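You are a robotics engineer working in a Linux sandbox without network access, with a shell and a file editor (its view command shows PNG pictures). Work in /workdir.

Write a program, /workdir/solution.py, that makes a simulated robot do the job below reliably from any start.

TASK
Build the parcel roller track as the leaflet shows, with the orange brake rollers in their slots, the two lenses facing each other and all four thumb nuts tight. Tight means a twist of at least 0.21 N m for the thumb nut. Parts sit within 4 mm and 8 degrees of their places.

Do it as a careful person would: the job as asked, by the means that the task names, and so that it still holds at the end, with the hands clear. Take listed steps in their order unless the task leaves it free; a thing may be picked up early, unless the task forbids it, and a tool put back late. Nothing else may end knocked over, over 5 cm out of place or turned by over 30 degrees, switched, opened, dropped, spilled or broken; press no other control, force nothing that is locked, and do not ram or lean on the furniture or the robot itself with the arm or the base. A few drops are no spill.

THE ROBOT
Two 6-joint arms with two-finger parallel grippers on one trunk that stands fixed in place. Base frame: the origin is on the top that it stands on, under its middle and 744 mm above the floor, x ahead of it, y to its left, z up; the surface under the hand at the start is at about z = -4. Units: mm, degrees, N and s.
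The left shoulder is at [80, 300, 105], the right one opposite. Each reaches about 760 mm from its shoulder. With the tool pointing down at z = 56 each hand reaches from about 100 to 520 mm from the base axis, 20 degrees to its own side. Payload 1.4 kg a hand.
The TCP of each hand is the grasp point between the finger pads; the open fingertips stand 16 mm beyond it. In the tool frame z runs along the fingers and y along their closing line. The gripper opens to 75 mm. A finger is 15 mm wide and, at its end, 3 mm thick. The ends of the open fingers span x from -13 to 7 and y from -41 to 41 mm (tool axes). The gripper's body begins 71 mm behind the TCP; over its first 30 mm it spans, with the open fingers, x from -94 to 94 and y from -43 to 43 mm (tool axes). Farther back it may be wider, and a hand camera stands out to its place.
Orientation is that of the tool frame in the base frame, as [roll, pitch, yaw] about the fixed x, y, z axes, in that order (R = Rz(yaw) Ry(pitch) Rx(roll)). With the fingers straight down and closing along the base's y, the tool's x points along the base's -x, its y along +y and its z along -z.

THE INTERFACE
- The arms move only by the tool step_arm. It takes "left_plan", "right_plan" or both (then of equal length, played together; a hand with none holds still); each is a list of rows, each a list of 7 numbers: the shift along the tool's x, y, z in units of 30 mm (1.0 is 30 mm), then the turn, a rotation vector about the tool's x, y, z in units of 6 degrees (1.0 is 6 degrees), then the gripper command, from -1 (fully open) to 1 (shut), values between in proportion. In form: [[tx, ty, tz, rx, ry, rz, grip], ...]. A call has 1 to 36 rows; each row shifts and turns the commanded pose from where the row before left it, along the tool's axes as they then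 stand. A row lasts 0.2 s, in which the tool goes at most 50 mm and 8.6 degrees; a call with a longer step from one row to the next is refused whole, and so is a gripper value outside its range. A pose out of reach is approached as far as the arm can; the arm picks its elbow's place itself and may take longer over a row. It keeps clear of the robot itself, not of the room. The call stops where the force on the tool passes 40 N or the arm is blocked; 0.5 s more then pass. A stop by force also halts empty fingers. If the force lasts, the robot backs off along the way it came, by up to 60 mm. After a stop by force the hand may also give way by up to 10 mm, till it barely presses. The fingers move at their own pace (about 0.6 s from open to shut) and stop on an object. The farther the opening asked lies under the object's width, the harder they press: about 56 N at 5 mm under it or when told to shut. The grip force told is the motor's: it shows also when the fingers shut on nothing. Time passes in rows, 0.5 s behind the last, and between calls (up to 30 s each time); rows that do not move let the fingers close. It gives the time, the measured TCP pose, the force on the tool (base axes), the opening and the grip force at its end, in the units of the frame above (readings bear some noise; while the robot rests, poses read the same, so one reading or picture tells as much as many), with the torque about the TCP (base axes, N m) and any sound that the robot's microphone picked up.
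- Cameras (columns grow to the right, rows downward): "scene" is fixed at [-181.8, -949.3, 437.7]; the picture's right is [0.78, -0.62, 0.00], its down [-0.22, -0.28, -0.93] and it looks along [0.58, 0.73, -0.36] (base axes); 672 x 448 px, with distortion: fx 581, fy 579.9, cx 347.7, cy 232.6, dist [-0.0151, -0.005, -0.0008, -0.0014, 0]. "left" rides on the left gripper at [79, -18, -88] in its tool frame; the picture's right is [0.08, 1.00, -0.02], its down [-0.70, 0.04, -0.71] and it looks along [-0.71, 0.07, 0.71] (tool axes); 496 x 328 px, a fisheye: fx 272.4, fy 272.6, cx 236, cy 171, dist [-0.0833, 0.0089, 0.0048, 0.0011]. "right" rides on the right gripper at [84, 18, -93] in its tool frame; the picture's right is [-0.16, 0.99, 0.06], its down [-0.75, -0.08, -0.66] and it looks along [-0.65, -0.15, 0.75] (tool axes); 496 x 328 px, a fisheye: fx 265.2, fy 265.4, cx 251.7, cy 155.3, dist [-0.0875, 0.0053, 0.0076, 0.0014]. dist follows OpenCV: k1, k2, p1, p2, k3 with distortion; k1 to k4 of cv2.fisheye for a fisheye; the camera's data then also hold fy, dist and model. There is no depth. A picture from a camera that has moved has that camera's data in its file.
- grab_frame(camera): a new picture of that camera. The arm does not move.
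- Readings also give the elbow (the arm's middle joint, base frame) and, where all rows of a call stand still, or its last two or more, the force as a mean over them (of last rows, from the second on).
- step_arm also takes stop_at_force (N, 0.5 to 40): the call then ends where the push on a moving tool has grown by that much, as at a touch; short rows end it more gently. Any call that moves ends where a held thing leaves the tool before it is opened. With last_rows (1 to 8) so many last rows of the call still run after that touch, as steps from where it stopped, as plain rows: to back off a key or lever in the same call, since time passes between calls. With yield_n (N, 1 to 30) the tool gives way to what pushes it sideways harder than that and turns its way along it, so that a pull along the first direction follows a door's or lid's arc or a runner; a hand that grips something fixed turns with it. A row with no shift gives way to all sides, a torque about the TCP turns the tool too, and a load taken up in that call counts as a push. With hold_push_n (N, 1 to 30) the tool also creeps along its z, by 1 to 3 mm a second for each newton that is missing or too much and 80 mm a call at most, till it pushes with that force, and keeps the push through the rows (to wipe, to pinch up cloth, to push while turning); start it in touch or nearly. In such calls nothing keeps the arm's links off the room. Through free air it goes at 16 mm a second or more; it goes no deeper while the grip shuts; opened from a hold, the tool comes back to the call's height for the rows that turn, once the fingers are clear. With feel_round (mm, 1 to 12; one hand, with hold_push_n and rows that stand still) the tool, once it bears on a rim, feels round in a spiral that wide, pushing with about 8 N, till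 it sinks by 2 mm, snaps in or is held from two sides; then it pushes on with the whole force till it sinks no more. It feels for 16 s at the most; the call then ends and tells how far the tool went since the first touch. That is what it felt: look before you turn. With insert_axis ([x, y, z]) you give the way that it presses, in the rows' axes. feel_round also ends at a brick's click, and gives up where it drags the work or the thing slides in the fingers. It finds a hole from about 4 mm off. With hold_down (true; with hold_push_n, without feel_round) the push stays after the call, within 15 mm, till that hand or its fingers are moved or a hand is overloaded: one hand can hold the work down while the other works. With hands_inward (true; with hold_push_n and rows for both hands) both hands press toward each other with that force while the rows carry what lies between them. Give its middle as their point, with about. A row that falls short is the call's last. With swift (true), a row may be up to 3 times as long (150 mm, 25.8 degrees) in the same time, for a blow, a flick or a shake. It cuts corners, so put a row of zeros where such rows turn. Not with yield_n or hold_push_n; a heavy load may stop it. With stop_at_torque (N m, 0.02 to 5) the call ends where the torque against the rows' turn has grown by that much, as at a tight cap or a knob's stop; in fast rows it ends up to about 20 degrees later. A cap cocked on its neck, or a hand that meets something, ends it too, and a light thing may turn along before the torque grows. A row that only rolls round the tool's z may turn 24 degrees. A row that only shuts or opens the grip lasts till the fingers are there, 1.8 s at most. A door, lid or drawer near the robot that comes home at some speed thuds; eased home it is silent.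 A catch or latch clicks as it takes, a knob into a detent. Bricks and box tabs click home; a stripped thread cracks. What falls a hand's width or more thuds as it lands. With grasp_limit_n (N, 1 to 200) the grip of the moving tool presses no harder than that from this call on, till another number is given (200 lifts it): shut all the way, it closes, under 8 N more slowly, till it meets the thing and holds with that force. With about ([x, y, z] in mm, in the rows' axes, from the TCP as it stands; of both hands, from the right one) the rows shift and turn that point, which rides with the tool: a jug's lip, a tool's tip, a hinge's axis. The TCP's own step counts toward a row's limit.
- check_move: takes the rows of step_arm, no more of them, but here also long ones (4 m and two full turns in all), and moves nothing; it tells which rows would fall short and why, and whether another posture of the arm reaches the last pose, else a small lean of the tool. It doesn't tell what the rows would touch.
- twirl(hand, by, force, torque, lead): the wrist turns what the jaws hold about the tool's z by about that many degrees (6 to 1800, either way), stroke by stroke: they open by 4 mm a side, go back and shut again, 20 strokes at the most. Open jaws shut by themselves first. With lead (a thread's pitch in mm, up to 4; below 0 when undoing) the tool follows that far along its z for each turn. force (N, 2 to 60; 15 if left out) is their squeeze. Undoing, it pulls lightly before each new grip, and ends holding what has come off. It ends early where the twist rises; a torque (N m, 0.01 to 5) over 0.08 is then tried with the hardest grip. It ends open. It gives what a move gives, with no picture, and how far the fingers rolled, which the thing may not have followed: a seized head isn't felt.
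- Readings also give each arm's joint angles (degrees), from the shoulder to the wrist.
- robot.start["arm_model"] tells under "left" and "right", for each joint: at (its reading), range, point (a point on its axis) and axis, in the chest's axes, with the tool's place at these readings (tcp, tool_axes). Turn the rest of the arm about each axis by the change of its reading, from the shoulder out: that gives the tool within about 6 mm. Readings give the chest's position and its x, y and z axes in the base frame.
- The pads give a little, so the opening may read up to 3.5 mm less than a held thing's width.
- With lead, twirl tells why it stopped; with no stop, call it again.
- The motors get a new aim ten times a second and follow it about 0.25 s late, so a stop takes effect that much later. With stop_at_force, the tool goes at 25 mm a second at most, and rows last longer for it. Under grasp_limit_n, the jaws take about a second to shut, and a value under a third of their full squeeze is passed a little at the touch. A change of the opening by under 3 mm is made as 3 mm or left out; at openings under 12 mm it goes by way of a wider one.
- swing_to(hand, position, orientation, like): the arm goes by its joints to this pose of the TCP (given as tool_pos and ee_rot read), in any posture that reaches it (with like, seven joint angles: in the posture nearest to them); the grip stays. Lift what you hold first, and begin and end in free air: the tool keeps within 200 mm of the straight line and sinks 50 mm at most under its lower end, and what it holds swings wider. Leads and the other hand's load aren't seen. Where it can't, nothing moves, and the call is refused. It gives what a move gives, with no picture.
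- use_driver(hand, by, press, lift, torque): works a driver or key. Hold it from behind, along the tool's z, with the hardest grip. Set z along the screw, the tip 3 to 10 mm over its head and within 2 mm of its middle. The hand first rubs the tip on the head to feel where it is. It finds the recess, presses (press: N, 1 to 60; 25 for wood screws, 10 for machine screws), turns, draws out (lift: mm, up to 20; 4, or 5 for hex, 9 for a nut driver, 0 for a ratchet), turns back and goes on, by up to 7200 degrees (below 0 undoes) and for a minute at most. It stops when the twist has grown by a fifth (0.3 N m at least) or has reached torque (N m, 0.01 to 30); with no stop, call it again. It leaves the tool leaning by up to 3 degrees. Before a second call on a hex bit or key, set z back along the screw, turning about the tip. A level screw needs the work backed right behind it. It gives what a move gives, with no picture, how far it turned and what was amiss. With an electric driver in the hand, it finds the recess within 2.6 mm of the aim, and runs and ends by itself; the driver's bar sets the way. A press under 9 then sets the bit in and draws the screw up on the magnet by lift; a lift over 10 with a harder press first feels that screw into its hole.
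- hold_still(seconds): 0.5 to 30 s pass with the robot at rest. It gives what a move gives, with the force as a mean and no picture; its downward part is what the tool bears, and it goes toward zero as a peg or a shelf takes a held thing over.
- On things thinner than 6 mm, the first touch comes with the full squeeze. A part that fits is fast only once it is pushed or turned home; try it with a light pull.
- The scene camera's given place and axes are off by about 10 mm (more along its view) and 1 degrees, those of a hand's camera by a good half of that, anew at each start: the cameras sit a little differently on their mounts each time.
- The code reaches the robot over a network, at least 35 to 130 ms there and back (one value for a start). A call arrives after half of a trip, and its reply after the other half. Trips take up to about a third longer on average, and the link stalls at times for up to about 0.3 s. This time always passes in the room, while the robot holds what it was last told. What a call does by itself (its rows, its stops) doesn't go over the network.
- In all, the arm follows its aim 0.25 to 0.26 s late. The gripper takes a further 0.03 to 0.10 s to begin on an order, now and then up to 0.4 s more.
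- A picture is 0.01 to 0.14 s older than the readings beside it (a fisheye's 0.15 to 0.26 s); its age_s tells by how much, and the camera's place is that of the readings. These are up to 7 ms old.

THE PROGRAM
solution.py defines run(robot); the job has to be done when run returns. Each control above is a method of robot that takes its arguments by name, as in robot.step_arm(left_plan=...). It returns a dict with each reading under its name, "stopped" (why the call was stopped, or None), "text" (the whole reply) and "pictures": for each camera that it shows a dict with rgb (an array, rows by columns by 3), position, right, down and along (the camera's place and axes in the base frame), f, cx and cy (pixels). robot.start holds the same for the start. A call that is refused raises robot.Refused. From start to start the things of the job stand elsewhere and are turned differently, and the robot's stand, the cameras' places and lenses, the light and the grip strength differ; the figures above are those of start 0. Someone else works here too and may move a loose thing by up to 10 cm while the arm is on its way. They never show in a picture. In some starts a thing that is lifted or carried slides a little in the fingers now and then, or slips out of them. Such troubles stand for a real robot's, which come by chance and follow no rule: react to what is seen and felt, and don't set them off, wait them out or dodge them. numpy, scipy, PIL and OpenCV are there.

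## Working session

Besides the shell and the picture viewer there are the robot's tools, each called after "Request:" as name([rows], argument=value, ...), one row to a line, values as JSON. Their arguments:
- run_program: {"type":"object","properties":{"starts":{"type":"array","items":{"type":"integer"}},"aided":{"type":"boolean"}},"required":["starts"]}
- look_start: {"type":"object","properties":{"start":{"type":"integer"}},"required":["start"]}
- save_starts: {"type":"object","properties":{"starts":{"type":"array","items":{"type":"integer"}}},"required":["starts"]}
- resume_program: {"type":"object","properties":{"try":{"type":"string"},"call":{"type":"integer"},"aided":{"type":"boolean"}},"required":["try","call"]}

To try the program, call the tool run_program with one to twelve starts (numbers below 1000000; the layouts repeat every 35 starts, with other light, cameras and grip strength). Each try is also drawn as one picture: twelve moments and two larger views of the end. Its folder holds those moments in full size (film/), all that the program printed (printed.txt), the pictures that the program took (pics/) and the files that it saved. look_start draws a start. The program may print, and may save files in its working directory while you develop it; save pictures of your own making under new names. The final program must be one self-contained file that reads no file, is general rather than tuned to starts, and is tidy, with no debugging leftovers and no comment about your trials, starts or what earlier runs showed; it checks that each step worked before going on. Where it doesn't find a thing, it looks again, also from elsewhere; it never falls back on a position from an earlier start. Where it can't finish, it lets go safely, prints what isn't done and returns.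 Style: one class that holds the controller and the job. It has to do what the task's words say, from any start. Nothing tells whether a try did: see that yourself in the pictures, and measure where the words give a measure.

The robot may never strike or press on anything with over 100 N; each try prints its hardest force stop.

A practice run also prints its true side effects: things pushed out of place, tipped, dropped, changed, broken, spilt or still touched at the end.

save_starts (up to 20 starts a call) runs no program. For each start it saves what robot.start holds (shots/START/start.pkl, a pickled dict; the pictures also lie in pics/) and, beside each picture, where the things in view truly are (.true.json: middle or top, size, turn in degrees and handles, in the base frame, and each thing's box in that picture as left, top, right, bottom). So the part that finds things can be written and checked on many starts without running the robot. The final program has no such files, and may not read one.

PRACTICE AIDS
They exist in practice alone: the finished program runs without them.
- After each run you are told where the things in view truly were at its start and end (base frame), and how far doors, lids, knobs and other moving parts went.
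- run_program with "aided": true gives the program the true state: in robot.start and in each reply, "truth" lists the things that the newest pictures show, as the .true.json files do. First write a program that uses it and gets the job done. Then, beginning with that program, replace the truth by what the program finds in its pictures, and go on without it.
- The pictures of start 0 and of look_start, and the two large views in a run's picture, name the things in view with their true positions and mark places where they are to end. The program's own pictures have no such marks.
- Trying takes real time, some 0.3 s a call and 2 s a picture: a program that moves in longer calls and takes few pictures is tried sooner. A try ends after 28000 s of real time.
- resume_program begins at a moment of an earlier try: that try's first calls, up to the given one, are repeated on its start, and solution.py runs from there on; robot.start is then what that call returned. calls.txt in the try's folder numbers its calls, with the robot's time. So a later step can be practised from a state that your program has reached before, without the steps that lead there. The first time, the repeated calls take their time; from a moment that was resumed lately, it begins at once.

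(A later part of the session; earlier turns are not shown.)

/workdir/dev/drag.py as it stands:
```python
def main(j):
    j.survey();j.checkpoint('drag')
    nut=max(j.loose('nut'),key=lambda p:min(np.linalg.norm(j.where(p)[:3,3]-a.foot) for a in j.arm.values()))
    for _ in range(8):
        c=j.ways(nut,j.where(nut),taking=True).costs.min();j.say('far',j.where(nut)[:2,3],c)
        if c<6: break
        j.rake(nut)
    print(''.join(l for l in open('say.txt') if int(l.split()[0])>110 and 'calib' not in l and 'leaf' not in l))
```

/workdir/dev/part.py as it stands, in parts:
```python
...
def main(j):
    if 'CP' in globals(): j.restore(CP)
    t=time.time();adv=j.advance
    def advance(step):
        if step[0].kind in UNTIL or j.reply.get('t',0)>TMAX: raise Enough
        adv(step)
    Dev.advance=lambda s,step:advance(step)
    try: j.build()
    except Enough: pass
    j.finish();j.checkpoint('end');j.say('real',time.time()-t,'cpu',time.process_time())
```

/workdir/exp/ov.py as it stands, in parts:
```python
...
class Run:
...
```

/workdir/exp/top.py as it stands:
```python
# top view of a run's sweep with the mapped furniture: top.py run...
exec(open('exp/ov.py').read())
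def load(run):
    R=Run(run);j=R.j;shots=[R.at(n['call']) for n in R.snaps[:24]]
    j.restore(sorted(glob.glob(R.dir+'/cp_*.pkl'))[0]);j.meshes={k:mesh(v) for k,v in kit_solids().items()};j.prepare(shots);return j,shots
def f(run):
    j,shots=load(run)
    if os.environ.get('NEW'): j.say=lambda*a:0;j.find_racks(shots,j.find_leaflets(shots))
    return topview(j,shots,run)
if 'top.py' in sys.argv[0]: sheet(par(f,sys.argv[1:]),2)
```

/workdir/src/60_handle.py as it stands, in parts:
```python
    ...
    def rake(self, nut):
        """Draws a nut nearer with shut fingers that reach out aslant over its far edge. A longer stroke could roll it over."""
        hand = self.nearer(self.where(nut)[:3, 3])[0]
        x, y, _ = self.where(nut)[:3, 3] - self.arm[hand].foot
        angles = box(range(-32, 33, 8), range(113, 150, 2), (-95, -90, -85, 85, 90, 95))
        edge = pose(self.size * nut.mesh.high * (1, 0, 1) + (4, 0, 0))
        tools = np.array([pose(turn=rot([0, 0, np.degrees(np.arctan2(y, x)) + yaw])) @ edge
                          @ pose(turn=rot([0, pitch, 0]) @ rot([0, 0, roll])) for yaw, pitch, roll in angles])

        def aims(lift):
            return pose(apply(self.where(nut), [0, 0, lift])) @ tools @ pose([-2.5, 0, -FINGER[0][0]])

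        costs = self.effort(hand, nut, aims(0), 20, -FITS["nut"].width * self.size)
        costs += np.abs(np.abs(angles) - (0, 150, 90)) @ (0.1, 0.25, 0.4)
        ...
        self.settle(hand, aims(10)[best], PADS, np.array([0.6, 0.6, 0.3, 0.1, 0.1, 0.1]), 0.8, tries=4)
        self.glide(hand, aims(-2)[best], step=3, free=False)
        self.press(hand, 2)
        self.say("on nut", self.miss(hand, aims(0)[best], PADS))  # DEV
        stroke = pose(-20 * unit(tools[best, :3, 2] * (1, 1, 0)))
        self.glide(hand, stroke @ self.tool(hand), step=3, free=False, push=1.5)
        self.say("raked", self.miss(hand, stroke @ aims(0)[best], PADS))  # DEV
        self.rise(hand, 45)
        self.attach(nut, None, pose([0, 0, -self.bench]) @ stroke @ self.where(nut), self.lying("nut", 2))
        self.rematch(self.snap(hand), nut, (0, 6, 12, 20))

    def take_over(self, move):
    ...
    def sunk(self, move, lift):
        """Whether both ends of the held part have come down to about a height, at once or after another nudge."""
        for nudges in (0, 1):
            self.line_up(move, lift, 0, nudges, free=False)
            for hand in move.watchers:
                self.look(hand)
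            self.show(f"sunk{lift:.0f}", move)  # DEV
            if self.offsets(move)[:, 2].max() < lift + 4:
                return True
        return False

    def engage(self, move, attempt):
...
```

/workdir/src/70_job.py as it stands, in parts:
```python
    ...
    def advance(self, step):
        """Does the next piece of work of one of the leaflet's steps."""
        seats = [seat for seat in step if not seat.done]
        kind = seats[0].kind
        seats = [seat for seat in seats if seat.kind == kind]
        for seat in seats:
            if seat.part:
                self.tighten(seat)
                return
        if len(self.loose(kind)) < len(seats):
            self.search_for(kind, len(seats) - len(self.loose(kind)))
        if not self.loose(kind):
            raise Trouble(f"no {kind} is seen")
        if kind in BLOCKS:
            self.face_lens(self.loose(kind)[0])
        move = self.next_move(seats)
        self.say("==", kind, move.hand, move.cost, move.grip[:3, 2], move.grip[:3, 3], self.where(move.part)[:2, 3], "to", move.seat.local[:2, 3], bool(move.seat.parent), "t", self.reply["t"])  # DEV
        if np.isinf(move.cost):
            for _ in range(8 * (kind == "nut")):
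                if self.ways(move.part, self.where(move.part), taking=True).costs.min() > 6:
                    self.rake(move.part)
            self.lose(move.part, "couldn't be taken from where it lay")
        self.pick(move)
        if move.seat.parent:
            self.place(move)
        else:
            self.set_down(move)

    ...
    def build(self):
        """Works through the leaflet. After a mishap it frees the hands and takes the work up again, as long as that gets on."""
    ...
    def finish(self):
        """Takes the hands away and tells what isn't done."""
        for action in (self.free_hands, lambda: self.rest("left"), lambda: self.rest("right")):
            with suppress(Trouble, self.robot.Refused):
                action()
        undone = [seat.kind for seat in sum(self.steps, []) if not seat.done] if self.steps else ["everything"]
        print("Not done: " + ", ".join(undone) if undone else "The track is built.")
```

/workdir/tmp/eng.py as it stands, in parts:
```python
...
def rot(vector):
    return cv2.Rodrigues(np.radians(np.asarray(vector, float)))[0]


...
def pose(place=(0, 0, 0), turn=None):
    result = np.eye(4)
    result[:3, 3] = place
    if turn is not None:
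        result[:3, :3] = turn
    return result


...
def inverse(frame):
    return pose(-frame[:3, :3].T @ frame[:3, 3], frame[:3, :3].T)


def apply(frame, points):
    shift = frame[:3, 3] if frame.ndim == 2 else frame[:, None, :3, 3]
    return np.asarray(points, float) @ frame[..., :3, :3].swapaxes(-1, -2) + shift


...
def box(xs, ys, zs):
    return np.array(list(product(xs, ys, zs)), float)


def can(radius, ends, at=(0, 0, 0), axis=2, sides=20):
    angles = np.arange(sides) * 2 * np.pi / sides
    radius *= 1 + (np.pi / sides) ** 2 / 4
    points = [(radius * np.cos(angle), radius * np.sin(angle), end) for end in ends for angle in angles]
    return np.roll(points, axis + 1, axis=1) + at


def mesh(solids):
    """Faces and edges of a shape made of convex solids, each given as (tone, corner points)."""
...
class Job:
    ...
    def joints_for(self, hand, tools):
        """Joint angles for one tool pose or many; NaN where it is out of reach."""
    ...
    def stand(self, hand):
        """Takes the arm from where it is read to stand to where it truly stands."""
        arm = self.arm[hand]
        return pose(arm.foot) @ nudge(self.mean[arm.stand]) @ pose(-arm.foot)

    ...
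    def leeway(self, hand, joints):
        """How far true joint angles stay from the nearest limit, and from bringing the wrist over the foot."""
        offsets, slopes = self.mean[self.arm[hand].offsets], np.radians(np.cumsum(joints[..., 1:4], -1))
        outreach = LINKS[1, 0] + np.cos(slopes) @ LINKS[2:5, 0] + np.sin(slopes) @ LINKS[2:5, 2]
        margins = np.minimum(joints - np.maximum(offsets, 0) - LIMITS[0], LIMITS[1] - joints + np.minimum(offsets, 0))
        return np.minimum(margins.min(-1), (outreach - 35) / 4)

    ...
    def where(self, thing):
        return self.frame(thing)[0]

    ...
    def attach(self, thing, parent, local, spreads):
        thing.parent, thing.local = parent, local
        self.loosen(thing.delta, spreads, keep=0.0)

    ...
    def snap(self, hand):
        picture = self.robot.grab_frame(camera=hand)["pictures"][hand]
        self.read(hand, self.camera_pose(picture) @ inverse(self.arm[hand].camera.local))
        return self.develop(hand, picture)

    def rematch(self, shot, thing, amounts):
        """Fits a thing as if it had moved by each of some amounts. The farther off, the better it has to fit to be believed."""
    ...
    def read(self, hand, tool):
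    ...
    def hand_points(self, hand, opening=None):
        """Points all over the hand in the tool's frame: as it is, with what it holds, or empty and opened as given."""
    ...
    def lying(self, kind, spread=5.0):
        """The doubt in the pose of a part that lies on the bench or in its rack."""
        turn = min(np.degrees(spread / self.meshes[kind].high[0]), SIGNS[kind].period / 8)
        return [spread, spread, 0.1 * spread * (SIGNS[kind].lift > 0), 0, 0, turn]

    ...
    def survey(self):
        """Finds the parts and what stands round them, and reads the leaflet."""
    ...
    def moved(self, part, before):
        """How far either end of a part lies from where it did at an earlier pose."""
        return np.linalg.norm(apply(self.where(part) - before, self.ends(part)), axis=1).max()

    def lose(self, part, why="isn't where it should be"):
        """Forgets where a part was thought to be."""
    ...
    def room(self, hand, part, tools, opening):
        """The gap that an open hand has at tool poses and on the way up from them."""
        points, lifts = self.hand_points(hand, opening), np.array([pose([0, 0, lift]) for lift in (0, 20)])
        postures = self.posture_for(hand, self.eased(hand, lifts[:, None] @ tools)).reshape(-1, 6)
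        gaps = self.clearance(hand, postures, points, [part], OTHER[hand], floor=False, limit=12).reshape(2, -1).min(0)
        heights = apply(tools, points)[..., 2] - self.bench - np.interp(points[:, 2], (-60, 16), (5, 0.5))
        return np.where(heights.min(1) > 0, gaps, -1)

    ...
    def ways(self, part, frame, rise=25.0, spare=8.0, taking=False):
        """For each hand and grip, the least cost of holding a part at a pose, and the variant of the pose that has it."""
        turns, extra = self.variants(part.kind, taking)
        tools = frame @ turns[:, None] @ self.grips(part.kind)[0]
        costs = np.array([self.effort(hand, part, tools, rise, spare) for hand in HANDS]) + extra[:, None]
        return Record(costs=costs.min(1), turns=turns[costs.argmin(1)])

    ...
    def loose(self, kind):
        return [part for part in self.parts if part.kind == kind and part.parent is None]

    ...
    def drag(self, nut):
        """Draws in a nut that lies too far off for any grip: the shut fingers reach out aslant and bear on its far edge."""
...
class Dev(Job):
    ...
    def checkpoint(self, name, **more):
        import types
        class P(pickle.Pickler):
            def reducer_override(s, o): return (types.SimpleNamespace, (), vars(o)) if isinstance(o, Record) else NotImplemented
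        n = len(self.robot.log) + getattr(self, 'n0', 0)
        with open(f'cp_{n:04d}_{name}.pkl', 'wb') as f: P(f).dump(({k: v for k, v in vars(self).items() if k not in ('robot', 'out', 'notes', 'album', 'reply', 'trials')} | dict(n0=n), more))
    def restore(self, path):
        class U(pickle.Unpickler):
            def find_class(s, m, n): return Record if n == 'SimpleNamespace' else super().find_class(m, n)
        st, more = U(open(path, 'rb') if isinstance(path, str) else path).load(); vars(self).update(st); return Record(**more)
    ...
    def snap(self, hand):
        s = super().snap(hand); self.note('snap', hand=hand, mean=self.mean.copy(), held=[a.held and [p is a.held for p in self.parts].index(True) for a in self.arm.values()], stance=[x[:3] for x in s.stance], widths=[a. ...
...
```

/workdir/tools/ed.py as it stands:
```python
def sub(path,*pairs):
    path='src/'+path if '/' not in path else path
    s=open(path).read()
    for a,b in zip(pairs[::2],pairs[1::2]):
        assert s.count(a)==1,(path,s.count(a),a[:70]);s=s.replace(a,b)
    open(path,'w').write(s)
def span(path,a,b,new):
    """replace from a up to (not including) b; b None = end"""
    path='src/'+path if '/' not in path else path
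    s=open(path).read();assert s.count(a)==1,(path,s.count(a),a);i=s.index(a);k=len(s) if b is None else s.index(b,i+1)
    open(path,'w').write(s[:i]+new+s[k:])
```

Request:
run_program(starts=[10,49], aided=true)

```text
start 10: the program ran to its end; ended at 222 s after 118 calls; force stops 0; side effects: none; picture: runs/029_start10/film.png
truly, at the start (base frame, mm): track base middle [327.0, 3.0, 36.0], turned -75.0 degrees; slotted rail middle [412.0, 266.0, 11.0], turned -76.0 degrees; guide bar middle [468.0, 273.0, 4.0], turned -83.0 degrees; slotted rail middle [509.0, -163.0, 11.0], turned -81.0 degrees; guide bar middle [577.0, -139.0, 4.0], turned -68.0 degrees; roller middle [210.0, 425.0, 14.0], turned -74.0 degrees; roller middle [448.0, -409.0, 14.0], turned -75.0 degrees; roller middle [244.0, 307.0, 14.0], turned -74.0 degrees; roller middle [401.0, -233.0, 14.0], turned -75.0 degrees; brake roller middle [261.0, 249.0, 14.0], turned -74.0 degrees; roller middle [432.0, -351.0, 14.0], turned -75.0 degrees; brake roller middle [227.0, 366.0, 14.0], turned -74.0 degrees; roller middle [416.0, -292.0, 14.0], turned -75.0 degrees; end stop middle [400.0, -521.0, 39.0], turned 137.0 degrees; light sensor middle [133.0, 180.0, 19.0], turned -173.0 degrees; thumb nut middle [38.0, 454.0, 2.0], turned -178.0 degrees
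truly, at the end (base frame, mm): track base middle [327.0, 3.0, 36.0], turned -75.0 degrees; slotted rail middle [412.0, 266.0, 11.0], turned -76.0 degrees; guide bar middle [468.0, 273.0, 4.0], turned -83.0 degrees; slotted rail middle [509.0, -163.0, 11.0], turned -81.0 degrees; guide bar middle [577.0, -139.0, 4.0], turned -68.0 degrees; roller middle [210.0, 425.0, 14.0], turned -74.0 degrees; roller middle [448.0, -409.0, 14.0], turned -75.0 degrees; roller middle [244.0, 307.0, 14.0], turned -74.0 degrees; roller middle [401.0, -233.0, 14.0], turned -75.0 degrees; brake roller middle [261.0, 249.0, 14.0], turned -74.0 degrees; roller middle [432.0, -351.0, 14.0], turned -75.0 degrees; brake roller middle [227.0, 366.0, 14.0], turned -74.0 degrees; roller middle [416.0, -292.0, 14.0], turned -75.0 degrees; end stop middle [400.0, -521.0, 39.0], turned 137.0 degrees; light sensor middle [133.0, 180.0, 19.0], turned -173.0 degrees; reflector middle [156.0, 497.0, 19.0], turned 80.0 degrees
Traceback (most recent call last):
  File "solution.py", line 1917, in run
    try: main(j)
         ~~~~^^^
  File "solution.py", line 1926, in main
    j.rake(nut)
    ~~~~~~^^^^^
  File "solution.py", line 1530, in rake
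    self.lose(nut, "lies out of reach")
    ~~~~~~~~~^^^^^^^^^^^^^^^^^^^^^^^^^^
  File "solution.py", line 1272, in lose
    raise Trouble(f"the {part.kind} {why}")
<run_path>.Trouble: the nut lies out of reach

start 49: the program ran to its end; ended at 282 s after 141 calls; force stops 0; side effects: none; picture: runs/029_start49/film.png
truly, at the start (base frame, mm): track base middle [283.0, -13.0, 38.0], turned -104.0 degrees; slotted rail middle [481.0, 185.0, 13.0], turned -106.0 degrees; guide bar middle [529.0, 155.0, 5.0], turned -106.0 degrees; slotted rail middle [330.0, -317.0, 13.0], turned -105.0 degrees; guide bar middle [397.0, -323.0, 5.0], turned -113.0 degrees; roller middle [390.0, 412.0, 16.0], turned -106.0 degrees; roller middle [175.0, -434.0, 16.0], turned -104.0 degrees; roller middle [355.0, 293.0, 16.0], turned -106.0 degrees; roller middle [221.0, -254.0, 16.0], turned -104.0 degrees; brake roller middle [338.0, 234.0, 16.0], turned -106.0 degrees; roller middle [191.0, -374.0, 16.0], turned -104.0 degrees; brake roller middle [373.0, 352.0, 16.0], turned -106.0 degrees; roller middle [206.0, -314.0, 16.0], turned -104.0 degrees; end stop middle [16.0, -475.0, 41.0], turned 99.0 degrees; light sensor middle [446.0, 237.0, 21.0], turned 176.0 degrees; reflector middle [559.0, 421.0, 21.0], turned -142.0 degrees
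truly, at the end (base frame, mm): track base middle [283.0, -13.0, 38.0], turned -104.0 degrees; slotted rail middle [481.0, 185.0, 13.0], turned -106.0 degrees; guide bar middle [529.0, 155.0, 5.0], turned -106.0 degrees; slotted rail middle [330.0, -317.0, 13.0], turned -105.0 degrees; guide bar middle [397.0, -323.0, 5.0], turned -113.0 degrees; roller middle [390.0, 412.0, 16.0], turned -106.0 degrees; roller middle [175.0, -434.0, 16.0], turned -104.0 degrees; roller middle [355.0, 293.0, 16.0], turned -106.0 degrees; roller middle [221.0, -254.0, 16.0], turned -104.0 degrees; brake roller middle [338.0, 234.0, 16.0], turned -106.0 degrees; roller middle [191.0, -374.0, 16.0], turned -104.0 degrees; brake roller middle [373.0, 352.0, 16.0], turned -106.0 degrees; roller middle [206.0, -314.0, 16.0], turned -104.0 degrees; end stop middle [16.0, -475.0, 41.0], turned 99.0 degrees; light sensor middle [446.0, 237.0, 21.0], turned 176.0 degrees; reflector middle [559.0, 421.0, 21.0], turned -142.0 degrees
119 far [741.85 352.32] inf
119 == rake left [  0. 131.  90.] 5.51 [741.85 352.32] 240.9
127 on nut [-0.46  0.85  0.36  0.02  0.04  0.03]
128 raked [-0.69  0.19  2.62 -0.06  0.01 -0.08]
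130 far [722.36 351.19] inf
130 == rake left [  0. 135.  90.] 4.26 [722.36 351.19] 265.5
138 on nut [0.73 0.21 0.93 0.15 0.04 0.06]
139 raked [ 0.37 -0.07  2.25  0.16  0.21  0.06]
141 far [702.8  350.23] 0.45
```

```bash
cd /workdir; cat > exp/t31.py <<'E'
exec(open('exp/top.py').read())
for run in ('029_start10','028_start45'):
  R=Run(run);self=j=R.j;hand='right';nut=max(j.loose('nut'),key=lambda p:j.where(p)[0,3]);j.arm['right'].width=2
  x, y, _ = self.where(nut)[:3, 3] - self.arm[hand].foot
  for off in (4,2):
    ang = box(range(0, 45, 4), range(111, 124, 1), (-95, -90, -85, -80,-75,80,85, 90, 95))
    edge = pose(self.size * nut.mesh.high * (1, 0, 1) + (off, 0, 0))
    tools = np.array([pose(turn=rot([0, 0, np.degrees(np.arctan2(y, x)) + yaw])) @ edge@ pose(turn=rot([0, pitch, 0]) @ rot([0, 0, roll])) for yaw, pitch, roll in ang])
    tools=pose(self.where(nut)[:3,3])@tools@pose([-2.5,0,-16])
    q=j.joints_for(hand,inverse(j.stand(hand))@tools);L=np.nan_to_num(j.leeway(hand,q),nan=-9);ok=L>-5
    R=np.nan_to_num(j.room(hand,nut,tools[ok],0),nan=-50);H=apply(tools[ok],j.hand_points(hand,0))[...,2].min(1)-j.bench
    for k in np.argsort(-np.minimum(R,L[ok]))[:6]: print(off,ang[ok][k],L[ok][k].round(1),R[k].round(1),H[k].round(1),q[ok][k])
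E
OMP_NUM_THREADS=1 python3 exp/t31.py | cut -c1-400
```

```text
4 [ 28. 113. -75.] 3.2 6.1 5.4 [  9.2   81.17  29.17   7.06 -28.24 -88.04]
4 [ 28. 114. -85.] 5.8 3.1 6.3 [  9.23  80.22  31.83   6.45 -27.98 -98.55]
4 [ 28. 114. -80.] 3.0 6.2 6.5 [  9.26  81.18  29.04   8.26 -27.95 -93.53]
4 [ 28. 115. -85.] 2.7 2.4 7.9 [  9.3   81.29  28.72   9.56 -27.68 -99.02]
4 [ 32. 114. -90.] 2.3 6.3 6.0 [   8.16   82.19   28.3     9.4   -32.45 -106.33]
4 [ 24. 114. -80.] 7.0 1.6 6.5 [ 10.27  79.38  32.99   5.03 -23.49 -91.01]
2 [ 28. 113. -75.] 5.8 7.0 5.4 [  9.1   79.89  31.77   5.77 -28.32 -88.1 ]
2 [ 28. 114. -80.] 5.7 7.2 6.5 [  9.17  79.89  31.66   6.96 -28.04 -93.58]
2 [ 32. 114. -90.] 4.9 7.4 6.0 [   8.04   80.93   30.87    8.13  -32.54 -106.4 ]
2 [ 28. 114. -85.] 8.1 4.0 6.3 [  9.13  79.11  34.09   5.32 -28.07 -98.6 ]
2 [ 28. 115. -85.] 5.4 3.3 7.9 [  9.2   79.97  31.39   8.24 -27.77 -99.08]
2 [ 24. 114. -80.] 9.2 2.4 6.5 [ 10.18  78.27  35.24   3.91 -23.57 -91.05]
4 [ 32. 114. -90.] 6.5 6.6 5.9 [   8.18   79.96   32.54    7.49  -32.62 -106.33]
4 [ 28. 113. -75.] 7.2 6.5 5.4 [  9.23  79.01  33.24   5.23 -28.41 -88.04]
4 [ 28. 114. -80.] 7.1 6.5 6.4 [  9.29  79.01  33.14   6.43 -28.12 -93.53]
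4 [ 32. 114. -85.] 4.3 8.7 6.2 [   8.26   80.66   30.27    9.03  -32.55 -101.29]
4 [ 28. 114. -75.] 4.3 6.4 7.0 [  9.3   80.01  30.27   8.29 -28.12 -88.52]
4 [ 28. 115. -80.] 4.1 5.7 8.1 [  9.37  80.03  30.13   9.49 -27.82 -94.  ]
2 [ 32. 114. -90.] 8.6 7.7 5.9 [   8.07   78.94   34.6     6.48  -32.72 -106.4 ]
2 [ 28. 113. -75.] 9.4 7.5 5.4 [  9.13  77.97  35.35   4.19 -28.5  -88.09]
2 [ 28. 114. -80.] 9.3 7.4 6.4 [  9.19  77.96  35.26   5.38 -28.21 -93.58]
2 [ 28. 114. -75.] 6.7 7.3 7.0 [  9.2   78.81  32.71   7.08 -28.2  -88.58]
2 [ 28. 115. -80.] 6.6 6.7 8.1 [  9.27  78.81  32.6    8.27 -27.91 -94.06]
2 [ 32. 114. -85.] 6.6 9.7 6.2 [   8.15   79.52   32.57    7.9   -32.65 -101.36]
```

```bash
cd /workdir; cat > /tmp/e.py <<'E'
exec(open('tools/ed.py').read())
sub('src/60_handle.py','box(range(-32, 33, 8), range(113, 150, 2), (-95, -90, -85, 85, 90, 95))','box(range(-36, 37, 4), np.r_[113:118, 119:150:3], (-98, -90, -82, 82, 90, 98))','+ (4, 0, 0))','+ (3, 0, 0))')
sub('dev/drag.py',"    j.survey();j.checkpoint('drag')\n","    if 'CP' in globals(): j.restore(CP)\n    else: j.survey();j.checkpoint('drag')\n","int(l.split()[0])>110 and 'calib' not in l and 'leaf' not in l","'calib' not in l and 'leaf' not in l and 'find' not in l")
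E
python3 /tmp/e.py; ls runs/029_start10/*.pkl; python3 build.py drag runs/029_start10/cp_0118_drag.pkl
```

```text
runs/029_start10/cp_0118_drag.pkl
runs/029_start10/rec.pkl
```

Request:
resume_program(try="029_start10", call=118, aided=true)

```text
start 10: the program ran to its end; ended at 351 s after 75 calls; force stops 0; side effects: none; picture: runs/030_start10/film.png
truly, at the start (base frame, mm): track base middle [327.0, 3.0, 36.0], turned -75.0 degrees; slotted rail middle [412.0, 266.0, 11.0], turned -76.0 degrees; guide bar middle [468.0, 273.0, 4.0], turned -83.0 degrees; slotted rail middle [509.0, -163.0, 11.0], turned -81.0 degrees; guide bar middle [577.0, -139.0, 4.0], turned -68.0 degrees; roller middle [210.0, 425.0, 14.0], turned -74.0 degrees; roller middle [448.0, -409.0, 14.0], turned -75.0 degrees; roller middle [244.0, 307.0, 14.0], turned -74.0 degrees; roller middle [401.0, -233.0, 14.0], turned -75.0 degrees; brake roller middle [261.0, 249.0, 14.0], turned -74.0 degrees; roller middle [432.0, -351.0, 14.0], turned -75.0 degrees; brake roller middle [227.0, 366.0, 14.0], turned -74.0 degrees; roller middle [416.0, -292.0, 14.0], turned -75.0 degrees; end stop middle [400.0, -521.0, 39.0], turned 137.0 degrees; light sensor middle [133.0, 180.0, 19.0], turned -173.0 degrees; thumb nut middle [38.0, 454.0, 2.0], turned -178.0 degrees
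truly, at the end (base frame, mm): track base middle [327.0, 3.0, 36.0], turned -75.0 degrees; slotted rail middle [412.0, 266.0, 11.0], turned -76.0 degrees; guide bar middle [468.0, 273.0, 4.0], turned -83.0 degrees; slotted rail middle [509.0, -163.0, 11.0], turned -81.0 degrees; guide bar middle [577.0, -139.0, 4.0], turned -68.0 degrees; roller middle [210.0, 425.0, 14.0], turned -74.0 degrees; roller middle [448.0, -409.0, 14.0], turned -75.0 degrees; roller middle [244.0, 307.0, 14.0], turned -74.0 degrees; roller middle [401.0, -233.0, 14.0], turned -75.0 degrees; brake roller middle [261.0, 249.0, 14.0], turned -74.0 degrees; roller middle [432.0, -351.0, 14.0], turned -75.0 degrees; brake roller middle [227.0, 366.0, 14.0], turned -74.0 degrees; roller middle [416.0, -292.0, 14.0], turned -75.0 degrees; end stop middle [400.0, -521.0, 39.0], turned 137.0 degrees; light sensor middle [133.0, 180.0, 19.0], turned -173.0 degrees; reflector middle [156.0, 497.0, 19.0], turned 80.0 degrees
0 far [ 789.   -144.06] inf
0 == rake right [ 32. 114. -90.] 17.1 [ 789.   -144.06] 221.7
10 on nut [ 0.69 -3.28  0.48 -0.29  0.55 -0.37]
11 raked [ 1.98 -9.3   1.46 -0.17  0.82 -1.04]
13 far [ 773.75 -158.48] inf
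13 == rake right [ 28. 119. -90.] 12.48 [ 773.75 -158.48] 246.0
22 on nut [ 0.38  1.65 -0.84  0.04  0.39  0.31]
23 raked [ 1.12 -3.25  0.69 -0.17  0.69 -0.48]
25 far [ 762.34 -167.13] inf
25 == rake right [ 12. 116.  90.] 10.46 [ 762.34 -167.13] 264.3
34 on nut [-1.46 -2.77 -3.89 -0.3   0.88 -0.22]
35 raked [-1.74 -5.52 -1.47  0.03  0.83 -0.31]
37 far [ 745.13 -169.82] inf
37 == rake right [  8. 125.  90.] 8.19 [ 745.13 -169.82] 289.9
48 on nut [-1.8   0.51 -0.12 -0.15  0.61  0.08]
49 raked [-2.79 -1.7   0.58 -0.02  0.99 -0.19]
51 far [ 728.45 -175.1 ] inf
51 == rake right [  4. 131.  90.] 6.13 [ 728.45 -175.1 ] 312.4
60 on nut [-2.65  0.81  3.01 -0.01  0.81 -0.11]
61 raked [-3.83 -1.14  1.15 -0.22  1.5  -0.34]
63 far [ 712.64 -180.12] inf
63 == rake right [  0. 137.  90.] 4.12 [ 712.64 -180.12] 331.1
72 on nut [-2.16  0.05  3.86 -0.09  0.7   0.12]
73 raked [-2.97 -2.6   2.83 -0.19  1.3  -0.04]
75 far [ 696.04 -183.54] 0.71
```

```bash
cd /workdir; cat > /tmp/e.py <<'E'
exec(open('tools/ed.py').read())
span('src/70_job.py','        if np.isinf(move.cost):','            self.lose(move.part, "couldn','''        if kind == "nut" and self.ways(move.part, self.where(move.part), taking=True).costs.min() > 8 and self.rake(move.part):
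            return
        if np.isinf(move.cost):
''')
sub('src/60_handle.py','''            self.lose(nut, "lies out of reach")
''','''            return False
''','''A longer stroke could roll it over."""''','''Tells whether they can.

        The stroke is too short to roll the nut over.
        """''','''        self.attach(nut, None, pose([0, 0, -self.bench]) @ stroke @ self.where(nut), self.lying("nut", 2))
        self.rematch(self.snap(hand), nut, (0, 6, 12, 20))
''','''        before = self.where(nut)
        self.attach(nut, None, pose([0, 0, -self.bench]) @ stroke @ before, self.lying("nut", 2))
        if not self.rematch(self.snap(hand), nut, (0, 6, 12, 20)) or self.moved(nut, before) < 5:
            self.lose(nut, "didn't follow the fingers")
        return True
''')
E
python3 /tmp/e.py; cat > src/90_run.py <<'E'


def run(robot):
    job = Job(robot)
    try:
        job.build()
    finally:
        job.finish()
E
cp -r src tmp/src_v4; python3 build.py full; du -sh runs; df -h . | tail -1; cat exp/sum.py
```

```text
3.0G	runs
/dev/vda        252G  4.8G   77G   6% /
# per-run digest of say.txt: kind[hand] seconds, attempts, jumps of the held part
import sys,re,glob,numpy as np
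for d in sorted(sum((glob.glob(f'runs/{a}*') for a in sys.argv[1:]),[])):
    L=open(d+'/say.txt').read().splitlines();out=[];last=None;t0=None
    if len(L)<3: continue
    for l in L:
        w=l.split()
        if len(w)<2: continue
        if w[1]=='==' and w[2]!='strokes':
            t=float(w[-1]);out.append(f'{w[2][:3]}');last=None
        elif w[1]=='after':
            if w[2]!='0': out[-1]+=f'*{w[2]}@{w[0]}'
        elif w[1]=='TROUBLE':
            m=f"!{' '.join(w[2:])[4:34]}"
            if not out or m not in out[-1]: out.append(f'{w[0]}{m}!')
        elif w[1] in('inspect','BASE'): out[-1]+=f'({w[1]}@{w[0]})'
        elif w[1]=='held' or ' sd ' in l:
            B=re.findall(r'\[([^\]]*)\]',l);v=np.array(B[0 if w[1]=='held' else 2].split(),float)
            dv=v-(0 if last is None else last);last=v
            if np.abs(dv).max()>2.5: out[-1]+=f"<{w[0]}{w[1]} {' '.join(f'{x:.0f}' for x in dv[[0,1,2,4]]+0.0).replace('-0','0')}>"
    print(d[5:],' '.join(out)[:1500],L[-1][:40]);print()
```

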